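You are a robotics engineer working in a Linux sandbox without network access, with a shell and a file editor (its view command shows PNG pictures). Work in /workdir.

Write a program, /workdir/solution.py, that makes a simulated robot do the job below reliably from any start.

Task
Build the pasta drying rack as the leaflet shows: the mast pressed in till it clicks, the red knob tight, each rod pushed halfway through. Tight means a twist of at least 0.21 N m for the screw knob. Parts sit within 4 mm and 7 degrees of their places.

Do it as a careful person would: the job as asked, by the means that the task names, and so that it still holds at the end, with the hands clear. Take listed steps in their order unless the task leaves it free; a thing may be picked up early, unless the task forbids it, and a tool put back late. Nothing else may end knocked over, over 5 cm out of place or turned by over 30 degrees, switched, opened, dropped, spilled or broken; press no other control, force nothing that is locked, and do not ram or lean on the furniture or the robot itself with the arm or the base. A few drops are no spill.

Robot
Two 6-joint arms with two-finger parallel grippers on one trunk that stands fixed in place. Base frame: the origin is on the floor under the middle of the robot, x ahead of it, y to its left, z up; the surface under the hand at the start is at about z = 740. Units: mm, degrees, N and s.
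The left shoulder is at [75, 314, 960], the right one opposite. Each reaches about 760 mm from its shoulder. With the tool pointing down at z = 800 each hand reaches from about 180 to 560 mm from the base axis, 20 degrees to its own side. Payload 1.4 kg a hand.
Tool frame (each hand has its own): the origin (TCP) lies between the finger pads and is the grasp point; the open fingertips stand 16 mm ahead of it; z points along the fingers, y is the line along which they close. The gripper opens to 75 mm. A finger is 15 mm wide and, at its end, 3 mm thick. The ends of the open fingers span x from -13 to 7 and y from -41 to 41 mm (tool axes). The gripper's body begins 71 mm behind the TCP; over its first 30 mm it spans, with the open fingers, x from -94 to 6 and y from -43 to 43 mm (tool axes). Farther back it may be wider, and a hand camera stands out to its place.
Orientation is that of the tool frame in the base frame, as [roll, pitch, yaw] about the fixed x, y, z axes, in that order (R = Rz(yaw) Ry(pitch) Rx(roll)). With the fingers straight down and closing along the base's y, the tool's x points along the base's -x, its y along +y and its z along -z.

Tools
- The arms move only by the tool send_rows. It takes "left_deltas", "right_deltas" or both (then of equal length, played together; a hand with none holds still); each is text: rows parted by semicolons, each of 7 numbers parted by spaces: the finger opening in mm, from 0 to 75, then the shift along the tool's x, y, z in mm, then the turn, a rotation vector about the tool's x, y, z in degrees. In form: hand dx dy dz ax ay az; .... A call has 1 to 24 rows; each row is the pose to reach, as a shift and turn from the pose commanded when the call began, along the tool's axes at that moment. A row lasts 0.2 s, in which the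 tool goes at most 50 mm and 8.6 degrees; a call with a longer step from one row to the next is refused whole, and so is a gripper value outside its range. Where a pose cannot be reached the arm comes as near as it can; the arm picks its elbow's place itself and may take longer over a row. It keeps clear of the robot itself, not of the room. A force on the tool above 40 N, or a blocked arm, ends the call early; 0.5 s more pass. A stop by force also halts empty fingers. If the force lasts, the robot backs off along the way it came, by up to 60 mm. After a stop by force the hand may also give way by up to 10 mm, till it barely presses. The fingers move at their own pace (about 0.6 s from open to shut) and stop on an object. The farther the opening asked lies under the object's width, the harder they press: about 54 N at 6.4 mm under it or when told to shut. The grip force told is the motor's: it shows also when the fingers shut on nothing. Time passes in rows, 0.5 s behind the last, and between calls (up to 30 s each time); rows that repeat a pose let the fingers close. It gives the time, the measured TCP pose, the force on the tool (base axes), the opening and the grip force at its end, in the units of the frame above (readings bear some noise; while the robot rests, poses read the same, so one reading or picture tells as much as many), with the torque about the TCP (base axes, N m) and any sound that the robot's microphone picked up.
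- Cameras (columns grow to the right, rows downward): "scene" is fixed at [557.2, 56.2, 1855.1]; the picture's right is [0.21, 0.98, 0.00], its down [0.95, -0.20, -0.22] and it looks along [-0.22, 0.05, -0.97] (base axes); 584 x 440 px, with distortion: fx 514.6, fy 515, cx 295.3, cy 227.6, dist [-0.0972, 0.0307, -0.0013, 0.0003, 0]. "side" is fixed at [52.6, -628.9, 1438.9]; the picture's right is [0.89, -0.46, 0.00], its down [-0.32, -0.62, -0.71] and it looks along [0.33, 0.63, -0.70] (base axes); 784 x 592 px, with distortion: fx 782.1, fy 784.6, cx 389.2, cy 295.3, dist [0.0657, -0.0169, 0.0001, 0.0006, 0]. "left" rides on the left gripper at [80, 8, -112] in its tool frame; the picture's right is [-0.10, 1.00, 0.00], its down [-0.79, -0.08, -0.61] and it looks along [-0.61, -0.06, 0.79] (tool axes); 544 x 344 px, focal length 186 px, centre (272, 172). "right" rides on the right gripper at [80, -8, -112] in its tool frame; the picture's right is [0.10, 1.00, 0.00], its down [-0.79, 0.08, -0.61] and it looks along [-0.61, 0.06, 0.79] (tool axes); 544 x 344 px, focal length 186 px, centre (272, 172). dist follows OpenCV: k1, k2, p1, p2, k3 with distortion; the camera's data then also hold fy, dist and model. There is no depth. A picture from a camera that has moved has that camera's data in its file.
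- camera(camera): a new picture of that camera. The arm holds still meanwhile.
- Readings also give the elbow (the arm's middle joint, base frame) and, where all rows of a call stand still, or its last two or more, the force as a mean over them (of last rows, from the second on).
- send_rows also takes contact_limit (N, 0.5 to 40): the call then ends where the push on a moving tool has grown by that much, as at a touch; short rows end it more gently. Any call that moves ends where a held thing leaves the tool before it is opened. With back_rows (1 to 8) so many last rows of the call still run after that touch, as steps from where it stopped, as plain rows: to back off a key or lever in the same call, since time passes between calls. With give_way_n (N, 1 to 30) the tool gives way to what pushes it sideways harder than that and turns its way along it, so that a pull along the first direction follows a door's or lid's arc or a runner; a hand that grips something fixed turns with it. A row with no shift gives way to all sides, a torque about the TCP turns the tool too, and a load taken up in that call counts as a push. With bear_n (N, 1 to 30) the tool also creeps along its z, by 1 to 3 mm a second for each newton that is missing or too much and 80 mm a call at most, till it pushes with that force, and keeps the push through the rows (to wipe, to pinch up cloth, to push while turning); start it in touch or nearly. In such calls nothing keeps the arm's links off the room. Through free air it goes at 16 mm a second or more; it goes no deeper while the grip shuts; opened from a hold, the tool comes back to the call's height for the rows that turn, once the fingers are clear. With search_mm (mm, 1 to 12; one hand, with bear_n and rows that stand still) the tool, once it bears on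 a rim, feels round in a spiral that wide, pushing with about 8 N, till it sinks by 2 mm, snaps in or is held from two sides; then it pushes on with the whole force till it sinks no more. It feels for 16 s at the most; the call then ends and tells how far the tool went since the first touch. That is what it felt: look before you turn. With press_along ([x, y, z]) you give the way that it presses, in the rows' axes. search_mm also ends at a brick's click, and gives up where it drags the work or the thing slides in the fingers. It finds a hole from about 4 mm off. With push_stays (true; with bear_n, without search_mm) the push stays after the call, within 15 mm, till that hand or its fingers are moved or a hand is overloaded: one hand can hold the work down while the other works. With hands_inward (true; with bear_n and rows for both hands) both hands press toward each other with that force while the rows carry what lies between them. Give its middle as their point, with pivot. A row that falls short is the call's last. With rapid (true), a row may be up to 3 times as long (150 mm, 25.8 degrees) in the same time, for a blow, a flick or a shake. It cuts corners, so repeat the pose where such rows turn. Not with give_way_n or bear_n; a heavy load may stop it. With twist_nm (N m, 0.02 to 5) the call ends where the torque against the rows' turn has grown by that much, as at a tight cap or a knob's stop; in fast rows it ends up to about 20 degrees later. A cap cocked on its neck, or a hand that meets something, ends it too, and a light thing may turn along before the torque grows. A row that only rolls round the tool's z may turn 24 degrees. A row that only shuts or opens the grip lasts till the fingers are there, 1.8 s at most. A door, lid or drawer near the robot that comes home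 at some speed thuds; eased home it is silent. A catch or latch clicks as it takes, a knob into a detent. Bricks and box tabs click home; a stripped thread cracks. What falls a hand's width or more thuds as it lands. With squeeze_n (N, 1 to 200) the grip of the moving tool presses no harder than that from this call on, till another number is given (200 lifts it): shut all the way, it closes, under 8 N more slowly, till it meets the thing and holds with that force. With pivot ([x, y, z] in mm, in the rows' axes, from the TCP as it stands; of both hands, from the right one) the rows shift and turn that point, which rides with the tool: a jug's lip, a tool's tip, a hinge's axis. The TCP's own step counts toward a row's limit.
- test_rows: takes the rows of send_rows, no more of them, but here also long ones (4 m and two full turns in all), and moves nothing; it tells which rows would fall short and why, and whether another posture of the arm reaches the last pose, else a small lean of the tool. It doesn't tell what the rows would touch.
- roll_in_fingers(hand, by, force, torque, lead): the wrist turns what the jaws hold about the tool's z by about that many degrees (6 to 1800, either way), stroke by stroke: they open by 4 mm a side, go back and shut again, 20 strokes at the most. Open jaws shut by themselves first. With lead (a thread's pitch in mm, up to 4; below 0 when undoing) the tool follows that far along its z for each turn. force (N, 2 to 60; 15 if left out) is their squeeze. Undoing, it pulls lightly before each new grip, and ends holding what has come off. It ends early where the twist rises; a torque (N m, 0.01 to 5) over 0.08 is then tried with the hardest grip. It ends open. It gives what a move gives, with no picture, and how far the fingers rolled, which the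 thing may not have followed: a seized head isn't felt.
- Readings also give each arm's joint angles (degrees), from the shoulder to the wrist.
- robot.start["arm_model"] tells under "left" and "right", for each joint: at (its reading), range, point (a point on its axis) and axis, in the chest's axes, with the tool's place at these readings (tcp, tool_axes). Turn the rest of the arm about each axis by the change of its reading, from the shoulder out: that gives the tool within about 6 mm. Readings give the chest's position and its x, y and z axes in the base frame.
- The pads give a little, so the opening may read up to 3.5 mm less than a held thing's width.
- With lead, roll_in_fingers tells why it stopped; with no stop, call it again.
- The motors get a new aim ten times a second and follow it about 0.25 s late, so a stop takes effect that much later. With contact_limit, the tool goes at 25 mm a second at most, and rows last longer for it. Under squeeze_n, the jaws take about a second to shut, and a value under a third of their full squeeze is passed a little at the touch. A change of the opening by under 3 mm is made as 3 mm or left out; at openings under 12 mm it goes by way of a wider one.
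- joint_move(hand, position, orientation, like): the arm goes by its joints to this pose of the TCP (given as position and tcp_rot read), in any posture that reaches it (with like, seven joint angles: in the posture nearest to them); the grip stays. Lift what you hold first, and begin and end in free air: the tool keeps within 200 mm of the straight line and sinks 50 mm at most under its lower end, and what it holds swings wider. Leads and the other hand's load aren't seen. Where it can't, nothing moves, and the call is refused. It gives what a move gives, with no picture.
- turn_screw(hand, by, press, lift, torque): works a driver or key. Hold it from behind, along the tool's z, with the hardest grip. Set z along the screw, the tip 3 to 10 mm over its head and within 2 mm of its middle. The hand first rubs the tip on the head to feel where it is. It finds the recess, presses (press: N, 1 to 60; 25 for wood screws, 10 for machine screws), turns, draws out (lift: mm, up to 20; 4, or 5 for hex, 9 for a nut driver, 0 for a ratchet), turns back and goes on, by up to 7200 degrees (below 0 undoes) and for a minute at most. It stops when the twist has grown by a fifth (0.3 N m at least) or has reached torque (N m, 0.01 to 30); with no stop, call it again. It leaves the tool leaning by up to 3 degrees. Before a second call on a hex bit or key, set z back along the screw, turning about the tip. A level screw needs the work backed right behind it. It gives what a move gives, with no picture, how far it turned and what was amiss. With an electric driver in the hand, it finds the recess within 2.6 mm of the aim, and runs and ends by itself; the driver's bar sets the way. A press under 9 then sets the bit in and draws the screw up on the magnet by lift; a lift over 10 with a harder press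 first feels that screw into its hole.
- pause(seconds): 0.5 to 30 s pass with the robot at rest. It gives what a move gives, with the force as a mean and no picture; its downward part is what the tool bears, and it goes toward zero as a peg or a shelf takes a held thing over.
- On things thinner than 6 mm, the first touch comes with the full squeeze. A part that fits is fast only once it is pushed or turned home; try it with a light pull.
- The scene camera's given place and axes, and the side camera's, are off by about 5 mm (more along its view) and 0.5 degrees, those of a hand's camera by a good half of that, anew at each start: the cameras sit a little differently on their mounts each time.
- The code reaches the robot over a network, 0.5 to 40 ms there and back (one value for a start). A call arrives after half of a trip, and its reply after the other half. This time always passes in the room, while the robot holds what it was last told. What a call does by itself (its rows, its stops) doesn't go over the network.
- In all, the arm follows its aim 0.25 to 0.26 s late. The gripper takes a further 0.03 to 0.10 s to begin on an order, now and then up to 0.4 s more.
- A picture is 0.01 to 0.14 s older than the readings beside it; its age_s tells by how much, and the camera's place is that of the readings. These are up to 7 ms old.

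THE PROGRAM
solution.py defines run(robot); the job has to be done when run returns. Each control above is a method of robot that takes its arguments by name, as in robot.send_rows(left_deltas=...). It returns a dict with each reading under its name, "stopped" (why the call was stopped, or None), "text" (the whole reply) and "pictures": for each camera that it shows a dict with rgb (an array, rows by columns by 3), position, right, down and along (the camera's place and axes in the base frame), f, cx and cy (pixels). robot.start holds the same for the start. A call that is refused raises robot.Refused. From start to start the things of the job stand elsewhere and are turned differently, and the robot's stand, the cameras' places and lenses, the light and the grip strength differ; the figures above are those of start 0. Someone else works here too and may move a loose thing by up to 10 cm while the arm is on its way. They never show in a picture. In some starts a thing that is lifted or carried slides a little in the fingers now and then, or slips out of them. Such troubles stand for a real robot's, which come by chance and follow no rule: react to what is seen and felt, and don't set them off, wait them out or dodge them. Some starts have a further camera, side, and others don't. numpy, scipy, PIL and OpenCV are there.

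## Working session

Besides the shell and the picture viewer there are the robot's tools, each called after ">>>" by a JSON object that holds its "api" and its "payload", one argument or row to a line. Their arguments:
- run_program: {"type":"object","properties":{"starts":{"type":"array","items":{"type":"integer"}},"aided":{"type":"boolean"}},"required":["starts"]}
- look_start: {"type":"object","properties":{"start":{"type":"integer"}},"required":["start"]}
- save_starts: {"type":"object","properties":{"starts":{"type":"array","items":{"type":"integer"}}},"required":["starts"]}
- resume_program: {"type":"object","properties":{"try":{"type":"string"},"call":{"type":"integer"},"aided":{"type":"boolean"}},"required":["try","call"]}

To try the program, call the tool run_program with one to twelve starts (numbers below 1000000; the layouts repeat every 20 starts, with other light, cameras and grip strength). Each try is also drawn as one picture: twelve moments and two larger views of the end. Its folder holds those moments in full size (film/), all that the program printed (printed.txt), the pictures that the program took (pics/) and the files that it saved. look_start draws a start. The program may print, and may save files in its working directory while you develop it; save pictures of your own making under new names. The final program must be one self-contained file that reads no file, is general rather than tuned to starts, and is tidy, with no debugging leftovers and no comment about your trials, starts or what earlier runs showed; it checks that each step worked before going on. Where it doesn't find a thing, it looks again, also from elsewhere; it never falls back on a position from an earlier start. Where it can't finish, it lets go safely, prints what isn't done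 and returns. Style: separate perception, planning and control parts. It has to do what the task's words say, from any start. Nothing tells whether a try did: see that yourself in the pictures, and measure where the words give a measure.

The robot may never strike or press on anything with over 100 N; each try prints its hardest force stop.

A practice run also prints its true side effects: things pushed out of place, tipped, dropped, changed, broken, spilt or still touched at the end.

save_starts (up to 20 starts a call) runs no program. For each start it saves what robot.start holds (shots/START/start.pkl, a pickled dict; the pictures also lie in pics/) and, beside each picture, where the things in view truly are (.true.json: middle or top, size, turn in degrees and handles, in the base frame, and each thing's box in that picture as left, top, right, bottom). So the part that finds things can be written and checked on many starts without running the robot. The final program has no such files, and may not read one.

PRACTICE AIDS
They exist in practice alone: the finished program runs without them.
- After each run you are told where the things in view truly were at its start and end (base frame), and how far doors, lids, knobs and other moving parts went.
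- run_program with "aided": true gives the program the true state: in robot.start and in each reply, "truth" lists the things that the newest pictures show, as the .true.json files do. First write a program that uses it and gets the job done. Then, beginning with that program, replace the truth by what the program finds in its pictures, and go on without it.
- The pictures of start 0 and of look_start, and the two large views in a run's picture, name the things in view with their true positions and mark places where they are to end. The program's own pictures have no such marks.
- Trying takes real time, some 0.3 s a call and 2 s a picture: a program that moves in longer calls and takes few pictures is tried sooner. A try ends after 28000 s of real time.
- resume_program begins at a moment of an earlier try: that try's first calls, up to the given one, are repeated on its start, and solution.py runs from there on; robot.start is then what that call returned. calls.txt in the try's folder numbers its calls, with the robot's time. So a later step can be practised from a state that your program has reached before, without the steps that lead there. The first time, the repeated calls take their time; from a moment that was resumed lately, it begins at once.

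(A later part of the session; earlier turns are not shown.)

```bash
cd /workdir; cat src/g_*.py
```

```text
# =====================================================================================
# Planning: grips, and where a gripped part can be taken
# =====================================================================================

HOVER = 45.0
TILTS = np.array([-35, -25, -15, -5, 5, 15, 22, 29, 35, 40, 45, 50, 55])
HOPELESS = -50


def tool_axes(azimuth, tilt):
    """The tool pointing down, then leaning by tilt so that it points toward the azimuth."""
    return rot_z(azimuth) @ rot_y(180 - tilt)


def bearing(side, point):
    """The direction from a shoulder to a point."""
    return heading(point[:2] - SHOULDERS[side][:2, 3])


def stations(body):
    """Where a lying part may be gripped: (way along it from its middle, drawback)."""
    upright = abs(body.pose[2, 2]) > 0.7
    if body.kind == "mast":
        return [(z - MAST_LENGTH / 2, abs(z - 140) / 25) for z in (45, 75, 105, 130, 150)]
    if body.kind == "rod":
        return [(s * sign, drawback) for s, drawback in ((0, 0), (45, 1), (56, 0), (105, 2), (116, 4)) for sign in (1, -1)][1:]
    if body.kind in BLOCK_LENGTH:
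        end = BLOCK_LENGTH[body.kind] / 2
        return [(s * sign, s / 30) for s in sorted({0, 16, 26, 34, end - 8}) for sign in ((1, -1) if s else (1,))]
    return [(0, 0)] if upright or body.kind == "spacer" else [(1, 0)]


class Grips(collections.namedtuple("Grips", "poses widths worths")):
    """Tool poses in a part's frame, with the part's width between the fingers and what each grip is worth."""

    def only(self, chosen):
        return Grips(*(column[chosen] for column in self))

    def rated(self, merits):
        return Grips(self.poses, self.widths, self.worths + merits).only(self.worths + merits > HOPELESS)


def grips_from_above(body):
    """Ways to grip a lying part."""
    pose, size = body.pose, body.shape.size
    corners, upright = place(pose, body.shape.corners), abs(pose[2, 2]) > 0.7
    along = pose[:3, 0 if upright or body.kind in BLOCK_LENGTH else 2]
    step = 180 if not upright or body.kind in BLOCK_LENGTH else 90 if body.kind == "spacer" else 15
    top = corners[:, 2].max() - TABLE_Z
    depth = {"rod": max(top - 15, 1.5), "collar": 1.3, "knob": 7.0}.get(body.kind, 3.5)
    rows = []
    for azimuth, (way, drawback), tilt in itertools.product(heading(along) + np.arange(0, 360, step), stations(body), TILTS):
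        axes = tool_axes(azimuth, tilt)
        corner = np.clip(tilt / 4 - 1.5, -9, 6)
        sunk = -min(place(axes, [(6 - corner, 0, 0), (-9 - corner, 0, 0)])[:, 2])
        for height in (depth, top - 10) if tilt >= 50 and top - 10 > depth + 4 else (depth,):
            tip = np.r_[(body.middle + way * along)[:2], TABLE_Z + height + sunk]
            width = size[np.abs(axes[:3, 1] @ pose[:3, :3]).argmax()]
            rows.append((shift(*tip) @ axes @ shift(-corner, 0, -16), width, -drawback - 4 * (height > depth)))
    tools, widths, worths = map(np.array, zip(*rows))
    return Grips(inverse(pose) @ tools, widths, worths)


def open_width(width):
    return min(MAX_OPENING, width + (22 if width > 20 else 13))


class Destination:
    """Where a part is to go: for each variant, the poses that it passes, from hovering to seated.

    It has to be carried through the least of them; it may meet what is in touch.
    """

    def __init__(self, poses, touch=(), least=None, worths=None, base=None):
        self.base, self.touch = base or Frame(shift()), list(touch)
        self.local = inverse(self.base.pose) @ np.asarray(poses)
        self.least = self.local.shape[1] if least is None else least
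        self.worths = np.zeros(len(self.local)) if worths is None else np.asarray(worths)

    @property
    def poses(self):
        return self.base.pose @ self.local

    def ease(self, hand, angles):
        """What the arm's last postures are worth."""
        return 0.0


Plan = collections.namedtuple("Plan", "score side grip width variant reached")


def best_of(plans):
    return max(filter(None, plans), default=None, key=lambda plan: plan.score)


def merit(leeway, clearance):
    """What the room left to the joints (degrees) and round the arm (mm) is worth."""
    worth = -20 * np.exp(-leeway / 6) - 16 * np.exp(-np.clip(clearance, 0, None) / 5)
    return np.where((leeway > 1.5) & (clearance > 0), worth, 2 * HOPELESS)


def merits_along(room, tools, opening):
    """For each row of tool poses, how well the empty hand can go through them."""
    angles = room.hand.angles_for(tools)
    leeway, clearance = room.hand.leeway(angles).min(1), np.full(len(tools), -1.0)
    if (leeway > 1.5).any():
        clearance[leeway > 1.5] = room.clearance(angles[leeway > 1.5], opening, floor=False).reshape(-1, tools.shape[1]).min(1)
    return merit(leeway, clearance)


def pick_merits(room, tools, widths):
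    """For each tool pose, how well the arm can come down to it and lift a part."""
    merits, widths = np.zeros(len(tools)), np.broadcast_to(widths, len(tools))
    for width in np.unique(widths):
        mine = tools[widths == width]
        merits[widths == width] = merits_along(room, np.stack([mine, shift(0, 0, HOVER) @ mine], 1), open_width(width))
    return merits


def best_delivery(room, body, grips, destination, batches=12):
    """The best pair of a grip and a variant of the destination. None if none will do."""
    hand, least = room.hand, destination.least
    angles = hand.angles_for(destination.poses[None] @ grips.poses[:, None, None]).reshape(-1, destination.poses.shape[1], 6)
    grip_of, variant_of = np.divmod(np.arange(len(angles)), len(destination.poses))
    leeway = np.minimum.accumulate(hand.leeway(angles), axis=1)
    worths = grips.worths[grip_of] + destination.worths[variant_of] + destination.ease(hand, angles[:, -1])
    hopes = merit(leeway[:, least - 1], FAR) + worths
    order = np.argsort(-hopes)
    best = Plan(1.8 * HOPELESS, *[None] * 5)
    for batch in np.split(order[:100 * batches], range(100, min(len(order), 100 * batches), 100)):
        batch = batch[hopes[batch] > best.score + 0.5]
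        if not len(batch):
            break
        clearance = room.clearance(angles[batch, least - 1], grips.widths[grip_of[batch]].max() + 4, floor=False)
        bounds = merit(leeway[batch, least - 1], clearance) + worths[batch]
        for k, bound in sorted(zip(batch, bounds), key=lambda pair: -pair[1])[:25]:
            if bound > best.score + 0.5:
                grip, width = grips.poses[grip_of[k]], grips.widths[grip_of[k]]
                clearance = room.clearance(angles[k], width + 4, load_balls(body, inverse(grip)), destination.touch, False)
                merits = merit(leeway[k], np.minimum.accumulate(clearance))[least - 1:]
                merits = merits - 3.0 * np.arange(len(merits))[::-1] + worths[k]
                if merits.max() > best.score:
                    best = Plan(merits.max(), hand.side, grip, width, variant_of[k], least + merits.argmax())
    return best if best.side else None


def best_plan(rooms, body, destination):
    """The best way, with either arm, to take a lying part to the destination in one go."""
    grips = grips_from_above(body)
    return best_of(best_delivery(room.without([body]), body, grips.rated(pick_merits(room, body.pose @ grips.poses, grips.widths)),
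                                 destination) for room in rooms)


def free_spots(table, radius, bodies):
    """Places on the table where a part that reaches this far from its middle has some room."""
    low, high = np.maximum(table[0] + radius + 25, (230, -500)), np.minimum(table[1] - radius - 25, (640, 560))
    spots = np.stack(np.meshgrid(*(np.arange(a, b, 40) for a, b in zip(low, high)), TABLE_Z + 8), -1).reshape(-1, 3)
    gaps = [solid.clearance(place(inverse(body.pose), spots)) for body in bodies if body.kind not in ("table", "walls")
            for solid in body.shape.solids]
    return spots[np.min(gaps, 0) > min(radius, 45) + 18]


def onward_offers(room, body, lie, spots, destination):
    """(worth, x, y, yaw) for each spot from which this arm can take the part to the destination."""
    sample = body.at(lie.at(0, 0, 0))
    grips = grips_from_above(sample)
    lens_heights = (sample.pose @ grips.poses @ (*tool_balls("left", 0)[-1, :3], 1))[:, 2] - TABLE_Z
    plan = best_delivery(room, sample, grips.rated(merit(90, lens_heights - 19)), destination)
    if not plan:
        return []
    azimuth = heading(-(sample.pose @ plan.grip)[:3, 0])
    options = [(*spot[:2], bearing(plan.side, spot) + off - azimuth) for spot in spots for off in (0, -30, 30)]
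    merits = pick_merits(room, np.array([lie.at(*option) for option in options]) @ plan.grip, plan.width)
    best = merits.reshape(-1, 3).argmax(1) + 3 * np.arange(len(spots))
    return [(merits[k] + plan.score, *options[k]) for k in best if merits[k] > HOPELESS]


def table_lie(kind):
    return next(lie for lie in LIES if lie.kind == kind and lie.lift == 0)


def staging(rooms, body, destination, table, keep_clear=()):
    """Places on the table for a part to wait: best those from which it can go to the destination, then those near them."""
    lie, rooms = table_lie(body.kind), [room.without([body], keep_clear) for room in rooms]
    spots = free_spots(table, lie.size[0] / 2, rooms[0].bodies)
    offers = [offer for room in rooms if destination and len(spots) for offer in onward_offers(room, body, lie, spots, destination)]
    if not (offers if destination else len(spots)):
        return None
    offers = sorted(offers, reverse=True)[:70]
    ideal = offers[0][1:3] if offers else (500, 300)
    distances = np.linalg.norm(spots[:, :2] - ideal, axis=1)
    offers += [(-36 * bool(offers) - distances[k] / 25, *spots[k, :2], bearing("left", spots[k]) + off)
               for k in np.argsort(distances)[::3] for off in np.arange(0, lie.period or 1, 60)]
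    turns = np.arange(0, 360, lie.period or 90)
    rolls = [rot_z(roll) for roll in ((0, 90, 180, 270) if body.kind == "mast" else (0,))]
    poses = np.array([lie.at(x, y, yaw + extra) @ roll for _, x, y, yaw in offers for extra in turns for roll in rolls])
    return Destination(np.stack([shift(0, 0, HOVER) @ poses, poses], 1),
                       worths=np.repeat([offer[0] for offer in offers], len(turns) * len(rolls)))


Drag = collections.namedtuple("Drag", "score side tool way")


def hooking_tools(side, body):
    """Poses at which the shut fingertips reach over a lying part and just behind it, with their azimuths and tilts."""
    corners, rows = place(body.pose, body.shape.corners), []
    rim = ConvexHull(corners[:, :2]).equations
    for off, tilt, roll in itertools.product((0, -25, 25), (0, 20, 35, 45, 55, 60, 65), (0, -45, 45, -85, 85)):
        azimuth = bearing(side, body.middle) + off
        ahead = rot_z(azimuth)[:2, 0]
        edge = np.min(-(rim[:, :2] @ body.middle[:2] + rim[:, 2]) / np.maximum(rim[:, :2] @ ahead, 1e-6))
        tip = np.r_[body.middle[:2] + ahead * (edge + 7 + 8 * (tilt < 30)), max(corners[:, 2].max() - 7, TABLE_Z + 8)]
        rows.append((shift(*tip) @ tool_axes(azimuth, tilt) @ rot_z(roll) @ shift(0, 0, -16), azimuth, tilt))
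    return map(np.array, zip(*rows))


def best_drag(rooms, body, table):
    """The best way to draw a part that can't be gripped to where it can."""
    drags, others = [], [room.without([body]) for room in rooms]
    grips = grips_from_above(body)
    for room in others:
        tools, azimuths, tilts = hooking_tools(room.hand.side, body)
        for azimuth, length in itertools.product(np.unique(azimuths), (60, 110)):
            way, mine = -length * rot_z(azimuth)[:3, 0], azimuths == azimuth
            end = shift(*way) @ body.pose
            corners = place(end, body.shape.corners)[:, :2]
            if (corners < table[0] + 20).any() or (corners > table[1] - 20).any():
                continue
            steps = [shift(0, 0, HOVER), shift(), shift(*way / 2), shift(*way), shift(*way + HOVER * EZ)]
            merits = merits_along(room, np.stack([step @ tools[mine] for step in steps], 1), 0) - tilts[mine] / 10
            balls = np.vstack([load_balls(body, shift(*way * share) @ body.pose) for share in (0.25, 0.5, 0.75, 1)])
            if merits.max() > HOPELESS:
                gain = max(pick_merits(one, end @ grips.poses, grips.widths).max() for one in others)
                score = merits.max() + max(gain, -40) - length / 50 - 25 * (room.gap(balls) < 2)
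                drags.append(Drag(score, room.hand.side, tools[mine][merits.argmax()], way))
    return best_of(drags)


def viewpoints(room, mount, target, way, count=36):
    """Postures from which the hand's camera looks at the target from all sorts of sides, the likelier ones first."""
    hand = room.hand
    axes = np.array([tool_axes(azimuth, tilt) @ rot_z(roll) for azimuth in range(0, 360, 15) for tilt in range(-30, 106, 15)
                     for roll in (-90, -45, 0, 45, 90)])
    spots = np.array([(15, 0, 60), (25, 0, 100), (20, 0, 160), (40, 0, 230), (35, 75, 30), (35, -75, 30), (20, 100, 80),
                      (20, -100, 80), (20, 150, 140), (20, -150, 140)])
    angles = hand.angles_for(shift(*target) @ axes[:, None] @ np.array([shift(*-spot) for spot in spots])).reshape(-1, 6)
    angles = np.vstack([hand.angles, angles[hand.leeway(angles) > 6]])
    cameras = hand.pose_at(angles) @ mount
    local, rays = (inverse(cameras) @ (*target, 1))[:, :3], target - cameras[:, :3, 3]
    costs = 2 * np.log(np.linalg.norm(rays, axis=1)) - 0.5 * unit(rays) @ way + 0.3 * np.abs(local[:, :2] / local[:, 2:]).max(1)
    costs += np.minimum(travel(angles, hand.angles), 300) / 1000 + np.exp(-hand.leeway(angles) / 6)
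    order = np.argsort(costs)
    order = order[(np.abs(local[order, :2]) < local[order, 2:] * (1.0, 0.62)).all(1)][:2400]
    order = order[room.clearance(angles[order], hand.opening) > TRANSIT_MARGIN + 3] if len(order) else order
    sides = np.round(unit(rays[order]) * 4.5)
    firsts = np.sort(np.unique(sides, axis=0, return_index=True)[1])
    return angles[np.union1d(order[firsts][:count], order[order == 0])]


# =====================================================================================
# Planning: the rack
# =====================================================================================

STACK = ["short block", "spacer", "medium block", "spacer", "long block", "collar", "knob"]
SEATS = SHOULDER + np.cumsum([0] + [SHAPES[kind].size[2] for kind in STACK[:-1]])
FIRST_STROKE, KNOB_GRIP, SNAP_FORCE = 60.0, 19.0, 22.0


class Socket(Destination):
    """A destination on or in a base part, which the part first meets this deep before it is home."""

    def __init__(self, base, depth, poses, touch, least=None):
        super().__init__(poses, touch, least, base=base)
        self.depth = depth


class PressFit(Socket):
    """An upright socket that takes a firm push, under which the wrist must not bend too far."""

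    def ease(self, hand, angles):
        points, axes = joint_lines(hand.parent.pose @ links(np.nan_to_num(angles)))
        bends = np.abs((cross(self.base.middle - points, EZ * SNAP_FORCE / 1000) * axes).sum(-1) / JOINT_STIFFNESS)
        return -np.maximum(bends.max(-1) - 10, 0)


def flipped(kind):
    """The part upside down in the same room."""
    return shift(0, 0, SHAPES[kind].size[2]) @ rot_x(180)


def into_foot(foot):
    heights = FOOT_HEIGHT + np.array([35, 5, -TENON])
    return PressFit(foot, TENON, [[foot.pose @ shift(0, 0, z) @ rot_z(yaw) for z in heights] for yaw in range(0, 360, 90)], [foot])


def onto_mast(mast, level, yaws, touch):
    """Down the mast to a seat. The last stretch may be left to the part's weight if the hand has no room for it."""
    kind, seat = STACK[level], SEATS[level]
    depth = (MAST_LENGTH if seat >= SHAFT_TOP else SHAFT_TOP) - seat
    if kind == "knob":
        steps = [shift(0, 0, MAST_LENGTH + 22), shift(0, 0, seat), shift(0, 0, seat) @ rot_z(-FIRST_STROKE)]
        return Socket(mast, depth, [[mast.pose @ step @ rot_z(yaw) for step in steps] for yaw in yaws], touch)
    last = np.arange(min(45, (SHAFT_TOP - seat - 26) // 15 * 15), 0, -15)
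    heights = np.r_[MAST_LENGTH + 22, MAST_LENGTH, max(seat, SHAFT_TOP - 26), seat + last, seat]
    poses = [[mast.pose @ shift(0, 0, z) @ rot_z(yaw) @ flip for z in heights] for yaw in yaws for flip in (shift(), flipped(kind))]
    return Socket(mast, depth, poses, touch, 4)


def rod_hole(block, end):
    """The frame of a rod hole's middle, with z through it."""
    return block.pose @ shift(end * (BLOCK_LENGTH[block.kind] / 2 - ROD_HOLE_INSET), 0, BLOCK_HEIGHT / 2) @ rot_x(90)


def through_block(block, end, touch):
    """A rod goes halfway through the hole, from either side, either end first and rolled any way."""
    ways = np.array([-ROD_LENGTH - 18 - 25, -ROD_LENGTH, -0.75 * ROD_LENGTH, -ROD_LENGTH / 2])
    poses = [[rod_hole(block, end) @ rot_x(side) @ rot_z(roll) @ shift(0, 0, way) @ flip for way in ways]
             for side in (0, 180) for roll in range(0, 360, 15) for flip in (shift(), flipped("rod"))]
    return Socket(block, ROD_LENGTH / 2 + 18, poses, touch)


class Joint:
    """A part's straight way home, which rides on the base part. Places on it are told by the way that is left."""

    def __init__(self, part, socket, plan):
        poses = socket.local[plan.variant]
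        self.part, self.base, self.depth, self.start = part, socket.base, socket.depth, poses[0]
        span = (poses[-1] - poses[0])[:3, 3]
        self.length, self.local_way = np.linalg.norm(span), unit(span)
        self.stop = (poses[-1] - poses[plan.reached - 1])[:3, 3] @ self.local_way
        self.nose = EZ * part.shape.size[2] * (self.start[:3, 2] @ span > 0)

    @property
    def way(self):
        return self.base.pose[:3, :3] @ self.local_way

    def pose(self, left):
        return self.base.pose @ shift(*self.local_way * (self.length - left)) @ self.start

    def tool(self, left):
        return self.pose(left) @ inverse(self.part.offset)

    @property
    def tip(self):
        """The nose in the tool frame."""
        return place(self.part.offset, self.nose)

    @property
    def left(self):
        return (place(self.pose(0), self.nose) - place(self.part.pose, self.nose)) @ self.way

    @property
    def miss(self):
        """How the part's nose lies off the way, along and about the part's axes."""
        return difference(inverse(self.pose(self.left) @ shift(*self.nose)) @ self.part.pose @ shift(*self.nose), shift())


def foot_sweep(start, end):
    return [Body("foot", blend(start, end, share)) for share in np.linspace(0, 1, 12)]


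def in_the_way(sweep, bodies, margin=14.0):
    """Those of the bodies that the foot would come too near to."""
    def gap(body):
        balls = load_balls(body, body.pose)
        return min((foot.shape.solids[0].clearance(place(inverse(foot.pose), balls[:, :3])) - balls[:, 3]).min() for foot in sweep)
    return [body for body in bodies if gap(body) < margin]


def work_places(foot, table, loose, fixed):
    """Poses for the foot at which the left arm reaches blocks that lie both ways, and the right arm the rods: best first."""
    options = []
    for x, y, side in itertools.product(range(330, 500, 20), range(-20, 121, 20), (0, 1)):
        yaw = wrapped(bearing("left", np.array([x, y])) + 45 - heading(foot.pose[:3, 0]), 90)
        yaw -= side * 90 * np.sign(yaw)
        pose = shift(x, y, TABLE_Z) @ rot_z(heading(foot.pose[:3, 0]) + yaw)
        if abs(yaw) < 56 and place(pose, foot.shape.corners)[:, 0].min() > table[0, 0] + 12:
            reach = np.linalg.norm(pose[:2, 3] - SHOULDERS["left"][:2, 3])
            cost = ((reach - 405) / 30) ** 2 + ((y - 25) / 45) ** 2 + np.linalg.norm(pose[:3, 3] - foot.pose[:3, 3]) / 150
            options.append((cost + abs(yaw) / 60, pose))
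    options.sort(key=lambda option: option[0])
    rated = []
    for cost, pose in options[:50]:
        sweep = foot_sweep(foot.pose, pose)
        if not in_the_way(sweep[3:], fixed, 6):
            rated.append((cost + sum(1.5 + 4 * (part.kind == "rod") for part in in_the_way(sweep[3:], loose)), pose))
    return [pose for _, pose in sorted(rated, key=lambda option: option[0])]


def best_slide(rooms, rack, goal):
    """The best grip on the standing mast by which to slide the rack till the foot is at the goal: a plan in the foot's frame."""
    foot, plans = rack[0], []
    options = list(itertools.product(range(0, 360, 90), (70, 78, 86, 95, -60, -70, -80, -90), (90, 110, 130, 150)))
    grips = np.array([shift(0, 0, z) @ tool_axes(azimuth, tilt) @ shift(0, 0, -3) for azimuth, tilt, z in options])
    near = np.stack([foot.pose @ grips, foot.pose @ grips @ shift(0, 0, -HOVER)], 1)
    far = np.stack([blend(foot.pose, goal, share) @ grips for share in (0.33, 0.67, 1)] + [goal @ grips @ shift(0, 0, -HOVER)], 1)
    for room in rooms:
        merits = merits_along(room, near, open_width(28)) + merits_along(room.without(rack), far, open_width(28))
        merits -= np.array(options)[:, 2] / 20
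        plans.append(merits.max() > HOPELESS and Plan(merits.max(), room.hand.side, grips[merits.argmax()], 28, 0, 0))
    return best_of(plans)


class Stroke(collections.namedtuple("Stroke", "score side azimuths tilt")):
    """How a leaning hand goes round the knob's axis: the azimuths in the order that tightens it."""

    def tools(self, knob, azimuths=None):
        axis = shift(*place(knob.pose, (0, 0, KNOB_GRIP)))
        return np.array([axis @ tool_axes(azimuth, self.tilt) @ shift(0, 0, -8)
                         for azimuth in (self.azimuths if azimuths is None else azimuths)])


def best_stroke(rooms, knob):
    """The stroke that screws the knob down in the least time."""
    strokes = []
    for room, tilt in itertools.product(rooms, range(24, 61, 4)):
        whole = Stroke(0, room.hand.side, bearing(room.hand.side, knob.middle) + np.arange(64, -65, -4), tilt)
        tools = whole.tools(knob)
        merits = merits_along(room, np.stack([shift(0, 0, -7) @ tools, shift(0, 0, 2) @ tools], 1), open_width(32))
        steps = np.abs(np.diff(np.nan_to_num(room.hand.angles_for(tools)), axis=0)).max(1)
        times = np.r_[0, np.cumsum(np.maximum(steps / 9, 0.57))] * 0.4
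        for first, last in itertools.combinations(range(len(tools)), 2):
            if last - first >= 10 and merits[first:last + 1].min() > -12:
                score = 4 * (last - first) / (times[last] - times[first] + 4) + merits[first:last + 1].mean() / 10 - tilt / 40
                strokes.append(whole._replace(score=score, azimuths=whole.azimuths[first:last + 1]))
    return best_of(strokes)
```

```bash
cd /workdir; cat src/j_*.py
```

```text
# =====================================================================================
# Control: moving about, looking round and handling parts
# =====================================================================================

SURVEY = ((340, 330, 10, -12), (360, 120, -50, 5), (450, 230, 15, 18), (270, 200, -80, -10), (300, 470, 20, -20),
          (260, 60, -20, -25), (480, 400, 0, 20), (450, 60, -20, 25))
GOOD_PLAN = -24


class Worker:
    """The skills that all the steps share."""

    def __init__(self, robot):
        self.rig = Rig(robot)
        self.bench, self.estimator, self.arms = Bench(self.rig), self.rig.estimator, list(self.rig.arms.values())

    def load(self, arm):
        return load_balls(arm.held, arm.held.offset) if arm.held else ()

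    def go(self, arm, angles, opening=None, sweep=()):
        """Takes the arm to a posture by a clear path. The other arm makes way for that, and for the sweep of tool poses."""
        if np.isnan(angles).any():
            raise Setback("out of reach")
        opening, other = arm.opening if opening is None else opening, self.rig.other(arm)
        widest, postures = max(arm.hand.opening, opening), np.vstack([angles, *map(arm.hand.angles_for, sweep)])
        if not other.held and not self.parked(other):
            gaps = [Room(arm.hand, bodies).clearance(postures, widest, self.load(arm)) for bodies in (arm_bodies(other.hand), [])]
            if (gaps[0] < np.minimum(gaps[1], TRANSIT_MARGIN) - 0.5).any():
                self.park(other)
        if travel(angles, arm.hand.angles) < 15 and opening == arm.opening:
            return
        path = self.bench.room(arm).path(arm.hand.angles, angles, widest, self.load(arm))
        if path is None and not other.held and not self.parked(other):
            self.park(other)
            path = self.bench.room(arm).path(arm.hand.angles, angles, widest, self.load(arm))
        if path is None:
            raise Setback("no clear path")
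        arm.opening = opening
        arm.follow(path[1:], 0.8 if arm.held else 1.0)

    def parked(self, arm):
        return np.abs(arm.hand.angles - FOLDED)[1:4].max() < 6

    def park(self, arm):
        """Folds the arm up where it hides least of the table from the scene camera."""
        if self.parked(arm):
            return
        room, outward = self.bench.room(arm), 1 if arm.side == "left" else -1
        spots = np.stack(np.meshgrid(*np.linspace(*self.bench.table, 16).T, TABLE_Z), -1).reshape(-1, 3)
        eye, options = self.rig.cameras["scene"].pose[:3, 3], []
        for swing in range(0, 91, 15):
            angles = FOLDED + (outward * swing, 0, 0, 0, 0, 0)
            if room.clearance(angles, arm.hand.opening, self.load(arm)) > TRANSIT_MARGIN + 3:
                options.append((hidden(eye, spots, arm_bodies(arm.hand, angles), 15).sum() + swing / 40, swing, angles))
        for *_, angles in sorted(options):
            path = room.path(arm.hand.angles, angles, arm.hand.opening, self.load(arm))
            if path is not None:
                arm.follow(path[1:])
                return
        raise Setback("no clear path to fold the arm")

    def withdraw(self, arm, distance=HOVER):
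        """Draws the open hand straight away from what it has let go of."""
        pose = arm.hand.pose
        ways = unit([-pose[:3, 2], EZ, EZ - pose[:3, 2], -pose[:3, 2] * (1, 1, 0.1), -pose[:3, 2] - pose[:3, 0], -pose[:3, 0]])
        lines = np.array([[shift(*way * distance * share) @ pose for share in (0.2, 0.45, 0.7, 1)] for way in ways])
        angles = arm.hand.angles_for(lines)
        gaps = self.bench.room(arm).clearance(angles, arm.hand.opening, floor=False).reshape(lines.shape[:2])
        worths = np.minimum(gaps.min(1), 4) * 4 + np.minimum(gaps[:, -1], 14) + np.minimum(arm.hand.leeway(angles).min(1), 3) * 4
        arm.line(lines[(worths - 0.3 * np.arange(len(ways))).argmax(), -1], free=False)

    def look_round(self, first=False):
        """Looks for the missing parts: with the scene camera, then with the hands' from more and more places."""
        bench, free = self.bench, [arm for arm in self.arms if not arm.held]
        for arm in self.arms:
            self.park(arm)
        picture = self.rig.picture("scene")
        if first:
            bench.map_table(picture)
        bench.observe(pictures=[picture])
        bench.search(picture, any_lie=not first)
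        for arm in free:
            mirror = 1 if arm.side == "left" else -1
            for number, (x, y, azimuth, tilt) in enumerate(SURVEY):
                if not bench.missing and not (first and number < 3):
                    break
                angles = arm.hand.angles_for(shift(x, mirror * y, TABLE_Z + 170) @ tool_axes(mirror * azimuth, tilt))
                if arm.hand.leeway(angles) > 4 and bench.room(arm).clearance(angles, MAX_OPENING) > 20:
                    self.go(arm, angles)
                    for edges in bench.observe(arm.side):
                        if bench.missing and edges.support()[1] > 100:
                            bench.search(edges.picture, any_lie=not first)
            self.park(arm)

    def survey(self):
        self.bench.map_table(self.rig.picture("scene", self.rig.robot.start["pictures"]["scene"]))
        if self.bench.table is None:
            raise Setback("the table doesn't show")
        self.look_round(first=True)

    def find(self, kind):
        """The lying parts of a kind, sought afresh if there are none."""
        if not self.bench.loose(kind):
            self.look_round()
        if not self.bench.loose(kind):
            raise Setback(f"the {kind} can't be found")
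        return self.bench.loose(kind)

    def confirm(self, arm, part, distance=2.5, angle=3):
        """Looks at a lying part from close by. Tells whether it is still there; if not, seeks it round about."""
        before, middle = part.pose, part.middle
        self.bench.unsettle(part, distance, angle)
        picture = self.rig.picture(arm.side)
        if not sees(self.bench.observe(pictures=[picture], unsure=self.bench.with_riders(part)), part):
            self.bench.lose(part)
        if self.bench.astray:
            self.bench.search(picture, (middle[:2] - 260, middle[:2] + 260), any_lie=True)
        miss = difference(part.pose @ shift(*part.shape.middle), before @ shift(*part.shape.middle))
        return part in self.bench.lies and np.linalg.norm(miss[:3]) < 10 and np.linalg.norm(miss[3:]) < 10

    def close_on(self, arm, tool, width, name):
        """Trims the hand to the tool pose and shuts the fingers on something of that width."""
        hand = arm.hand
        arm.trim(tool, (0, 0, 12), (1.2, 1.2, 0.8, 2, 2, 2), tries=3)
        note('at grip', difference(hand.pose, tool))  # dev
        if np.linalg.norm(difference(hand.pose, tool)[:3]) > 5:
            self.withdraw(arm)
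            raise Setback(f"the fingers didn't get round the {name}")
        arm.set_opening(0)
        note('grip width', hand.opening, width)  # dev
        if not -5 < hand.opening - width < 2.5:
            arm.set_opening(min(MAX_OPENING, max(open_width(width), hand.opening + 12)))
            self.withdraw(arm)
            raise Setback(f"the fingers missed the {name}")

    def take(self, part, plan):
        """Grips a lying part as planned and lifts it."""
        arm, above = self.rig.arms[plan.side], shift(0, 0, HOVER)
        note('take', part.kind, plan.side, plan.score, plan.grip[:3, 3], (part.pose @ plan.grip)[:3, 2])  # dev
        self.go(arm, arm.hand.angles_for(above @ part.pose @ plan.grip), open_width(plan.width), [part.pose @ plan.grip])
        if not self.confirm(arm, part):
            raise Setback(f"the {part.kind} has been moved")
        tool = part.pose @ plan.grip
        arm.line(shift(0, 0, 18 + part.shape.size.min() / 2) @ tool, 0.7)
        arm.line(shift(0, 0, 2) @ tool, 0.35)
        self.close_on(arm, tool, plan.width, part.kind)
        self.hold(arm, part)
        arm.lifted = True
        arm.line(above @ arm.hand.pose)
        self.inspect(arm)
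        return arm

    def hold(self, arm, part):
        """From now on the part rides on the hand, squared and centred by the fingers."""
        arm.held, arm.width = part, arm.hand.opening
        self.bench.lies.pop(part, None)
        self.estimator.hand_over(part, arm.hand)
        self.estimator.loosen(part, (0.7, 4, 0.7, 3, 1, 3), arm.hand.pose)
        across = part.offset[:3, np.abs(part.offset[1, :3]).argmax()]
        if part.kind in ROUND and abs(part.offset[1, 2]) < 0.7:
            across = unit(EY - part.offset[:3, 2] * part.offset[1, 2])
        squared = turn(np.degrees(cross(across, EY) * np.sign(across[1]))) @ part.offset
        squared[1, 3] -= place(squared, part.shape.middle)[1]
        self.estimator.assume(part, arm.hand.pose @ squared, (99, 0.6, 99, 0.8, 99, 0.8), arm.hand, arm.hand.pose)

    def inspect(self, arm, *watchers):
        """Measures how the held part sits in the fingers. Tells whether the pictures showed it."""
        part = arm.held
        if arm.hand.opening < arm.width - 5:
            raise Slipped(f"the {part.kind} has slipped out")
        before = part.offset  # dev
        edges = self.bench.observe_held(part, [self.rig.picture(one.side) for one in (arm, *watchers)])
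        note('in hand', difference(part.offset, before), np.array([one.support(part) for one in edges]).ravel())  # dev
        return sees(edges, part)

    def let_go(self, arm, parent=None):
        """Opens the fingers; the part stays where it is."""
        arm.lifted = False
        arm.slacken()
        self.estimator.hand_over(arm.held, parent)
        arm.held = None
        arm.set_opening(open_width(arm.width))

    def delivery(self, arm, destination):
        """The plan for taking the held part to a destination with the grip as it is."""
        grip = Grips(inverse(arm.held.offset)[None], np.array([arm.width]), np.zeros(1))
        return best_delivery(self.bench.room(arm, other_arm=False), arm.held, grip, destination)

    def set_down(self, arm, places):
        """Puts the held part on the table, at one of the places."""
        part, plan = arm.held, self.delivery(arm, places)
        if not plan:
            raise Setback(f"no place for the {part.kind}")
        hover, lying = places.poses[plan.variant]
        note('set down', part.kind, plan.score, lying[:3, 3])  # dev
        self.go(arm, arm.hand.angles_for(hover @ plan.grip), sweep=[lying @ plan.grip])
        self.inspect(arm)
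        tool = lying @ inverse(part.offset)
        arm.line(shift(0, 0, 6) @ tool)
        arm.trim(shift(0, 0, 3) @ tool, part.offset[:3, 3], (6, 6, 1.5, 1.5, 1.5, 5), tries=2)
        arm.line(shift(0, 0, -1.5) @ tool, 0.15, free=False)
        self.let_go(arm)
        self.bench.lay(part, table_lie(part.kind), shift(*(part.pose - lying)[:3, 3]) @ lying)
        self.withdraw(arm)
        self.confirm(arm, part)

    def drag(self, part, drag):
        """Hooks the shut fingertips behind a part and draws it along the table."""
        arm, above = self.rig.arms[drag.side], shift(0, 0, HOVER)
        hook = inverse(part.pose) @ drag.tool
        self.go(arm, arm.hand.angles_for(above @ drag.tool), 0, [drag.tool, shift(*drag.way) @ drag.tool])
        if not self.confirm(arm, part):
            raise Setback(f"the {part.kind} has been moved")
        tool = shift(*(part.pose @ hook - drag.tool)[:3, 3]) @ drag.tool
        arm.line(tool, 0.35)
        arm.trim(tool, (0, 0, 16), (3, 3, 1.5, 4, 4, 4), tries=2)
        arm.line(shift(*drag.way) @ tool, 0.25, free=False)
        arm.line(shift(*drag.way - 5 * unit(drag.way) + HOVER * EZ) @ tool, free=False)
        self.bench.lay(part, self.bench.lies[part], shift(*drag.way) @ part.pose)
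        arm.set_opening(MAX_OPENING)
        self.confirm(arm, part, 8, 15)

    def fetch(self, kind, destination, keep_clear=()):
        """Gets a part into a hand, by a grip that will do for the destination. A part that lies badly is first laid anew."""
        for moves in range(5):
            parts, rooms = self.find(kind), self.bench.rooms()
            plans = {part: best_plan(rooms, part, destination) for part in parts}
            part = max(parts, key=lambda part: plans[part].score if plans[part] else 3 * HOPELESS)
            plan = plans[part]
            if plan and plan.score > GOOD_PLAN - 8 * moves:
                return self.take(part, plan)
            places = {part: staging(rooms, part, destination, self.bench.table, keep_clear) for part in parts[:2]}
            detours = {part: best_plan(rooms, part, places[part]) for part in places if places[part]}
            note('fetch', kind, plan and plan.score, [one and one.score for one in detours.values()])  # dev
            detour = best_of(detours.values())
            if plan and (not detour or detour.score < plan.score + 4):
                return self.take(part, plan)
            if detour:
                part = next(part for part in detours if detours[part] is detour)
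                self.set_down(self.take(part, detour), places[part])
            elif drag := best_drag(rooms, part, self.bench.table):
                self.drag(part, drag)
            else:
                break
        raise Setback(f"the {kind} can't be gripped")

    def watch(self, arm, joint):
        """Brings the other hand's camera to where it best shows the joint's two parts meet. Gives the arms that watch."""
        watcher, lefts = self.rig.other(arm), np.linspace(joint.stop, joint.length, 4)
        sweep = [body for left in lefts for body in arm_bodies(arm.hand, arm.hand.angles_for(joint.tool(left)), open_width(arm.width))]
        room = self.bench.room(watcher, also=sweep + [joint.part.at(joint.pose(left)) for left in lefts])
        postures = viewpoints(room, watcher.camera.offset, place(joint.pose(joint.depth), joint.nose), joint.way)
        costs = self.bench.foresee(arm, arm.hand.angles_for(joint.tool(joint.depth + 4)), joint, postures)
        note('doubts', np.sort(costs)[[0, len(costs) // 2, -1]] if len(costs) else None)  # dev
        costs = costs * (1 + np.minimum(travel(postures, watcher.hand.angles), 200) / 1500)
        for angles in postures[np.argsort(costs)[:4]]:
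            if travel(angles, watcher.hand.angles) < 1:
                return [watcher]
            path = self.bench.room(watcher).path(watcher.hand.angles, angles, watcher.hand.opening)
            if path is not None:
                watcher.follow(path[1:])
                return [watcher]
        self.park(watcher)
        return []
```

```bash
cd /workdir; cat src/k_*.py src/l_*.py; cat harness.py; cat tmp/e13.py
```

```text
# =====================================================================================
# Control: putting parts together
# =====================================================================================

SEATED_SIGMA = np.array([0.3, 0.3, 0.5, 0.4, 0.4, 1.0])
FOOT_DRAG, FOOT_SPREAD = 7.0, 75.0
PITCH, LEAST_TWIST, AIMED_TWIST, IDLE_TWIST = 1.25, 0.21, 0.42, 0.05


class Fitter(Worker):
    """The skills that join parts."""

    def approach(self, arm, socket):
        """Takes the held part to the start of its way home. Gives that way, and the arms that watch."""
        plan = self.delivery(arm, socket)
        if not plan:
            raise Setback(f"the {arm.held.kind} sits badly in the fingers")
        joint = Joint(arm.held, socket, plan)
        note('approach', arm.held.kind, arm.side, plan.score, 'stop', joint.stop, joint.tool(0)[:3, 3], joint.tool(0)[:3, 2])  # dev
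        self.go(arm, arm.hand.angles_for(joint.tool(joint.length)), sweep=[joint.tool(joint.stop), joint.tool(joint.depth)])
        return joint, self.watch(arm, joint)

    def align(self, arm, joint, watchers, tolerance=0.5):
        """Brings the part's nose to just before its hole, by looking and trimming in turn."""
        tolerances = np.array([tolerance, tolerance, 1.5, 1, 1, 8 if joint.part.kind in ROUND else 1])
        for looks in range(4):
            seen = self.inspect(arm, *watchers)
            note('  align', seen, joint.left - joint.depth, joint.miss)  # dev
            near = joint.left < joint.depth + 7
            if near and seen and (np.abs(joint.miss) < tolerances * (1 + looks / 5)).all():
                return
            if not near:
                lefts = np.linspace(min(joint.left, joint.length) - 4, joint.depth + 5, 4)
                arm.follow(arm.hand.angles_for(np.array([joint.tool(left) for left in lefts])), 0.35)
            arm.trim(joint.tool(joint.depth + 3.5), joint.tip, tolerances, joint.pose(0))

    def push_on(self, arm, joint, step, force, sideways=(0, 0, 0), torque=(0, 0, 0), rest=1):
        """Aims a step farther along the way, with a push. Gives how far the part went."""
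        before = joint.left
        push = arm.pushing(joint.way * force + sideways, joint.tip, torque)
        arm.line(joint.tool(max(before - step, joint.stop - 1.5)), 0.2, push=push, free=False, rest=rest)
        note('  push %.1f N' % force, 'left', joint.left, joint.miss, arm.lag)  # dev
        return before - joint.left

    def advance(self, arm, joint, strongest, till=None):
        """Moves the part along its way, to the stop if nothing else is said. Tells whether it got there."""
        force, till = 0.0, joint.stop if till is None else max(till, joint.stop)
        while joint.left > till + 1.5:
            step = min(8 if joint.left > joint.depth - 4 else 25, joint.left - till + 1.5)
            if self.push_on(arm, joint, step, force) < 0.35 * step:
                force += 1.5
                if force > strongest:
                    return False
        return True

    def press(self, arm, joint):
        """Presses the mast in till it clicks."""
        self.rig.heard = ""
        with contextlib.suppress(Stopped):
            for force in (8, 14, 18, 22, 25, 28):
                self.push_on(arm, joint, 1, force, rest=3)
                if self.rig.heard:
                    break
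        return bool(self.rig.heard)

    def enter(self, arm, socket):
        """Sets the held part's nose into its hole. Gives the joint, and the arms that watch."""
        joint, watchers = self.approach(arm, socket)
        for _ in range(4):
            self.align(arm, joint, watchers)
            if self.advance(arm, joint, 3, joint.depth - 9):
                return joint, watchers
            self.inspect(arm, *watchers)
            note('  stuck at', joint.left - joint.depth, joint.miss)  # dev
            if joint.left < joint.depth - 2.5 and np.abs(joint.miss[:2]).max() < 1.6:
                return joint, watchers
            arm.slacken()
            arm.line(joint.tool(joint.depth + 4), 0.2, free=False)
        raise Setback(f"the {joint.part.kind} doesn't go in")

    def release(self, arm, joint, watchers, sigma=SEATED_SIGMA, left=0.0):
        """Lets go of the part, which is taken to have so much of its way left, and looks at it."""
        self.let_go(arm, joint.base)
        self.estimator.restart(joint.part, joint.pose(left), sigma, joint.base)
        self.withdraw(arm)
        edges = self.bench.observe(*(one.side for one in (arm, *watchers)))
        note('released', joint.part.kind, joint.left, joint.miss, np.array([one.support(joint.part) for one in edges]).ravel())  # dev
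        return edges

    def start_thread(self, arm, joint, watchers):
        """Lets the held knob down to where its thread begins, gives it a first turn and lets go."""
        self.advance(arm, joint, 3)
        axis, tool = joint.pose(joint.left), joint.tool(joint.left)
        tools = np.array([axis @ rot_z(angle) @ inverse(axis) @ tool for angle in np.linspace(0, -FIRST_STROKE, 9)[1:]])
        angles = arm.hand.angles_for(tools)
        arm.follow(angles[np.minimum.accumulate(arm.hand.leeway(angles)) > 1], 0.6, arm.pushing(-2 * EZ, joint.tip), free=False)
        self.inspect(arm, *watchers)
        self.release(arm, joint, watchers, (0.3, 0.3, 1, 0.5, 0.5, 0), joint.left)

    def grip_knob(self, arm, knob, tool):
        arm.trim(tool, (0, 0, 8), (2, 2, 1.5, 3, 3, 3), tries=2)
        arm.set_opening(0)
        if not 27 < arm.hand.opening < 35:
            arm.set_opening(MAX_OPENING)
            raise Setback("the fingers missed the knob")

    def turn_back(self, arm, knob, stroke, azimuth):
        """Opens the fingers and takes them round the knob to the azimuth."""
        arm.slacken()
        arm.opening = open_width(32)
        now = stroke.azimuths[0] + wrapped(heading(arm.hand.pose[:3, 2]) - stroke.azimuths[0])
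        arm.follow(arm.hand.angles_for(stroke.tools(knob, np.linspace(now, azimuth, 14)[1:])), 1.1)

    def run_down(self, arm, knob, stroke):
        """One brisk stroke. Tells whether it went through without much of a twist."""
        self.turn_back(arm, knob, stroke, stroke.azimuths[0])
        tools, before = stroke.tools(knob), heading(arm.hand.pose[:3, 2])
        self.grip_knob(arm, knob, tools[0])
        try:
            arm.follow(arm.hand.angles_for(tools[1:]), 1.1, free=False, twist_nm=0.3)
            return True
        except Stopped:
            return False
        finally:
            knob.offset = shift(0, 0, PITCH * wrapped(heading(arm.hand.pose[:3, 2]) - before) / 360) @ knob.offset
            self.estimator.loosen(knob, (0, 0, 0.25, 0, 0, 0))

    def draw_tight(self, arm, knob, stroke):
        """One slow stroke, where the arm feels the twist best, up to the twist aimed at. Gives the twist that was reached."""
        middle = np.clip(bearing(arm.side, knob.middle), stroke.azimuths[-1] + 20, stroke.azimuths[0] - 20)
        azimuths = np.arange(min(middle + 28, stroke.azimuths[0]), max(middle - 29, stroke.azimuths[-1]), -4.0)
        self.turn_back(arm, knob, stroke, azimuths[0])
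        tools, twists = stroke.tools(knob, azimuths), [0.0]
        self.grip_knob(arm, knob, tools[0])
        for tool in tools[1:]:
            arm.follow([arm.hand.angles_for(tool)], 0.4, free=False, rest=2)
            twists.append(self.rig.readings[arm.side + "_torque"][2] - IDLE_TWIST)
            if np.mean(twists[-2:]) > AIMED_TWIST:
                break
        note('  twists', np.array(twists))  # dev
        return np.mean(twists[-2:])

    def slide(self, foot, plan, goal):
        """Takes the standing mast and slides the rack till the foot is at the goal."""
        arm, bench = self.rig.arms[plan.side], self.bench
        self.go(arm, arm.hand.angles_for(foot.pose @ plan.grip @ shift(0, 0, -HOVER)), open_width(plan.width),
                [foot.pose @ plan.grip, goal @ plan.grip])
        if not self.confirm(arm, foot):
            raise Setback("the rack has been moved")
        arm.line(foot.pose @ plan.grip)
        self.close_on(arm, foot.pose @ plan.grip, plan.width, "mast")
        grip, drag = inverse(foot.pose) @ arm.hand.pose, FOOT_DRAG
        for _ in range(16):
            miss = difference(goal, foot.pose)
            flow = np.r_[miss[:2], np.radians(miss[5]) * FOOT_SPREAD]
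            length, before = np.linalg.norm(flow), foot.pose
            note('  slide', miss, drag)  # dev
            if length < 7:
                break
            flow *= drag / length
            push = arm.pushing((*flow[:2], 0), inverse(grip)[:3, 3], EZ * flow[2] * FOOT_SPREAD / 1000)
            target = blend(foot.pose, goal, min(1, 45 / length))
            arm.line(target @ grip, 0.2, push=push, free=False)
            bench.lay(foot, bench.lies[foot], arm.hand.pose @ inverse(grip))
            short = difference(target, foot.pose)
            drag = np.clip(drag + 0.25 * np.r_[short[:2], np.radians(short[5]) * FOOT_SPREAD] @ flow / drag, 0, 16)
        arm.slacken()
        bench.lay(foot, bench.lies[foot], arm.hand.pose @ inverse(grip))
        arm.set_opening(open_width(plan.width))
        self.withdraw(arm)
        self.confirm(arm, foot)


# =====================================================================================
# The job
# =====================================================================================

class Job:
    """The steps of the leaflet."""

    def __init__(self, robot):
        self.fitter = Fitter(robot)
        self.bench, self.foot, self.mast, self.stack, self.lengthwise = self.fitter.bench, None, None, [], 0

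    @property
    def rack(self):
        return self.bench.with_riders(self.foot)

    def raise_mast(self):
        fitter = self.fitter
        self.foot = fitter.find("foot")[0]
        socket = into_foot(self.foot)
        arm = fitter.fetch("mast", socket)
        joint, watchers = fitter.enter(arm, socket)
        if not fitter.press(arm, joint):
            raise Setback("the mast doesn't click")
        fitter.release(arm, joint, watchers, (0.2, 0.2, 0.5, 0.15, 0.15, 0.5))
        self.mast = joint.part

    def place_rack(self):
        fitter, bench = self.fitter, self.bench
        loose = [part for part in bench.lies if part is not self.foot]
        for goal in work_places(self.foot, bench.table, loose, bench.fittings)[:6]:
            sweep = foot_sweep(self.foot.pose, goal)
            blocking = in_the_way(sweep[3:], loose)
            plan = best_slide([room.without(blocking) for room in bench.rooms()], self.rack, goal)
            note('goal', goal[:2, 3], heading(goal[:3, 0]), 'from', self.foot.middle, heading(self.foot.pose[:3, 0]), [b.kind for b in blocking], plan and (plan.score, plan.side))  # dev
            if plan:
                for part in blocking:
                    places = staging(bench.rooms(), part, None, bench.table, sweep)
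                    fitter.set_down(fitter.take(part, best_plan(bench.rooms(), part, places)), places)
                fitter.slide(self.foot, plan, goal)
                break
        self.lengthwise = 90 * (abs(self.mast.pose[1, 1]) > abs(self.mast.pose[1, 0]))

    def seat(self, level):
        kind = STACK[level]
        yaws = range(0, 360, 15 if kind in ROUND else 90)
        if kind in BLOCK_LENGTH:
            yaws = self.lengthwise + 90 * (kind == "medium block") + np.array([0, 180])
        return onto_mast(self.mast, level, yaws, self.rack)

    def stack_up(self, level):
        fitter, socket = self.fitter, self.seat(level)
        arm = fitter.fetch(STACK[level], socket)
        joint, watchers = fitter.enter(arm, socket)
        fitter.advance(arm, joint, 5)
        fitter.release(arm, joint, watchers)
        self.stack.append(joint.part)

    def set_knob(self):
        fitter, socket = self.fitter, self.seat(len(STACK) - 1)
        arm = fitter.fetch("knob", socket)
        joint, watchers = fitter.enter(arm, socket)
        fitter.start_thread(arm, joint, watchers)
        self.stack.append(joint.part)

    @property
    def knob_gap(self):
        return self.stack[-1].offset[2, 3] - SEATS[-1]

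    def tighten_knob(self):
        fitter, bench, knob = self.fitter, self.bench, self.stack[-1]
        stroke = best_stroke(bench.rooms(), knob)
        if not stroke:
            raise Setback("the knob is out of reach")
        note('stroke', stroke.side, stroke.score, stroke.tilt, stroke.azimuths[[0, -1]])  # dev
        arm, tools = fitter.rig.arms[stroke.side], stroke.tools(knob)
        fitter.park(fitter.rig.other(arm))
        middle = len(tools) // 2
        fitter.go(arm, arm.hand.angles_for(tools[middle] @ shift(0, 0, -30)), open_width(32))
        bench.observe(arm.side)
        arm.line(stroke.tools(knob)[middle])
        free, twists = True, []
        for count in range(70):
            if self.knob_gap > 0.45 and (free or self.knob_gap > 1.2):
                free = fitter.run_down(arm, knob, stroke)
            else:
                twists.append(fitter.draw_tight(arm, knob, stroke))
                if twists[-1] > AIMED_TWIST or sum(twist > 1.4 * LEAST_TWIST for twist in twists) > 1:
                    break
            if count % 3 == 2 or not free:
                arm.slacken()
                arm.set_opening(open_width(32))
                bench.unsettle(self.foot, 1, 1.5)
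                bench.observe(arm.side)
                note('  gap', free, self.knob_gap)  # dev
        arm.slacken()
        arm.set_opening(open_width(32))
        fitter.withdraw(arm)
        bench.unsettle(self.foot, 2, 3)
        for part in self.stack:
            fitter.estimator.loosen(part, (0.2, 0.2, 0.2, 0, 0, 1.5))
        bench.observe(arm.side, "scene")

    def thread_rod(self, block, end):
        fitter, socket = self.fitter, through_block(block, end, self.rack)
        arm = fitter.fetch("rod", socket)
        joint, watchers = fitter.enter(arm, socket)
        fitter.advance(arm, joint, 4.5)
        fitter.inspect(arm, *watchers)
        note('  rod at', joint.left, joint.miss)  # dev
        fitter.release(arm, joint, watchers, (0.4, 0.4, 1.5, 0.8, 0.8, 0), joint.left)


def run(robot):
    pass


# ---- development harness (not part of the final program) ----
import builtins, pickle, traceback, time, os, io, sys
np.set_printoptions(precision=2, suppress=True, linewidth=220, formatter={'float': lambda v: '%.2f' % v})
class _Dev:
    log = None; robot = None; calls = []; traces = []; level = 1; pics = True; snaps = True; n = 0; t = 0; start = None
def note(*a, level=1):
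    if level <= _Dev.level:
        builtins.print('%4d %6.1f' % (_Dev.n, _Dev.t), *[('%.2f' % v if isinstance(v, float) else str(v).replace('np.float64', '')) for v in a], file=_Dev.log or sys.stdout, flush=True)
def show(edges, estimator):
    p = edges.picture; name = getattr(p, 'tag', 'x')
    if len(edges):
        note('  pic', name, 'sup %.2f/%d' % edges.support(), ' '.join('%s:%.2f/%d' % (b.kind[:5], *edges.support(b)) for b in edges.bodies if edges.support(b)[1] > 5 and edges.support(b)[0] < .8))
    if _Dev.pics:
        s = 2; im = cv2.resize((255 * (p.rgb / 255) ** 0.75).astype(np.uint8)[:, :, ::-1], None, fx=s, fy=s, interpolation=cv2.INTER_CUBIC)
        if len(edges):
            trust = edges.misses(0.7)[1]
            for u, o, w in zip(p.project(edges.points())[0], edges.outline, trust):
                cv2.circle(im, tuple(np.round(((u + 0.5) * s - 0.5) * 16).astype(int)), 12, (0, 0, 255) if o and w < .1 else (0, 255, 255) if o else (255, 0, 255), -1, cv2.LINE_AA, 4)
        os.makedirs('fit', exist_ok=True); cv2.imwrite('fit/%s.jpg' % name, im, [1, 88])
def trace(arm, start, wanted, free):
    _Dev.traces.append((_Dev.n, arm.side, start, wanted, arm.hand.motors, arm.aim, arm.ways, free, arm.held and arm.held.kind, arm.carrying(arm.hand.angles)))
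class _Robot:
    def __init__(s, robot): s.r = robot; s.start = robot.start; s.Refused = robot.Refused
    def __getattr__(s, name):
        def call(**k):
            o = getattr(s.r, name)(**k); _Dev.n += 1; _Dev.t = o.get('t', _Dev.t); _Dev.calls.append((name, k, o))
            if o.get('stopped') or 'short' in o['text']: note('!!', ' | '.join(l for l in o['text'].split('\n') if 'stop' in l or 'short' in l))
            for l in o['text'].split('\n'):
                if any(w in l for w in ('sound', 'heard', 'click', 'thud', 'crack')): note('SOUND', l, [k for k in o if not k.startswith(('left', 'right', 'chest'))])
            return o
        return call
_picture = Rig.picture
def _tagged(self, name, data=None):
    p = _picture(self, name, data); p.tag = '%04d_%s' % (_Dev.n, name); return p
Rig.picture = _tagged
def _shared():
    return {**{'shape' + k: v for k, v in SHAPES.items()}, **{'lie%d' % k: v for k, v in enumerate(LIES)}, 'stand': STAND}
def save_state(job, name, quiet=False):
    ids = {id(v): k for k, v in _shared().items()}
    class P(pickle.Pickler):
        def persistent_id(s, o):
            if isinstance(o, _Robot) or type(o).__name__ == 'Replay': return 'robot'
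            if isinstance(o, type) and globals().get(o.__name__) is o: return 'class:' + o.__name__
            return ids.get(id(o))
    os.makedirs('st', exist_ok=True)
    with open(('st/%s.pkl' if quiet else 'state_%s.pkl') % name, 'wb') as f: P(f).dump((job, _Dev.n))
    if not quiet: note('STATE', name, 'call', _Dev.n)
def load_state(path, robot):
    table = {**_shared(), 'robot': robot}
    class U(pickle.Unpickler):
        def persistent_load(s, k): return globals()[k[6:]] if k.startswith('class:') else table[k]
    job, _Dev.n = U(open(path, 'rb')).load(); return job
def _snap(cls, name):
    inner = getattr(cls, name)
    def outer(self, *a, **k):
        if _Dev.log and _Dev.snaps: save_state((self, name, a, k), '%04d_%s' % (_Dev.n, name), True)
        return inner(self, *a, **k)
    setattr(cls, name, outer)
for _n in ('inspect', 'confirm'): _snap(Worker, _n)
def dev_run(robot, main):
    _Dev.log = open('log.txt', 'w'); t = time.process_time(); w = time.time()
    try: main(_Robot(robot))
    except BaseException: note(traceback.format_exc()); builtins.print('CRASH', traceback.format_exc()[-300:])
    note('END cpu %.0f real %.0f' % (time.process_time() - t, time.time() - w))
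    pickle.dump((robot.start, _Dev.calls), open('log.pkl', 'wb')); open('first.txt', 'w').write(str(_Dev.n - len(_Dev.calls) + 1)); pickle.dump(_Dev.traces, open('traces.pkl', 'wb'))
Hand.barred=[]
def main(robot):
    j,a,joint,tools,left0=load_state('/workdir/runs/016_start0/state_stroke20.pkl',robot); f=j.fitter; b=j.bench; j.stack.append(joint.part)
    f.withdraw(a)
    j.tighten_knob(); save_state(j,'tight')
    b.astray and f.look_round()
    for k,(block,end) in enumerate(itertools.product(j.stack[0:5:2],(1,-1))):
        j.thread_rod(block,end); save_state(j,'rod%d'%k)
    for a in f.arms: f.park(a)
```

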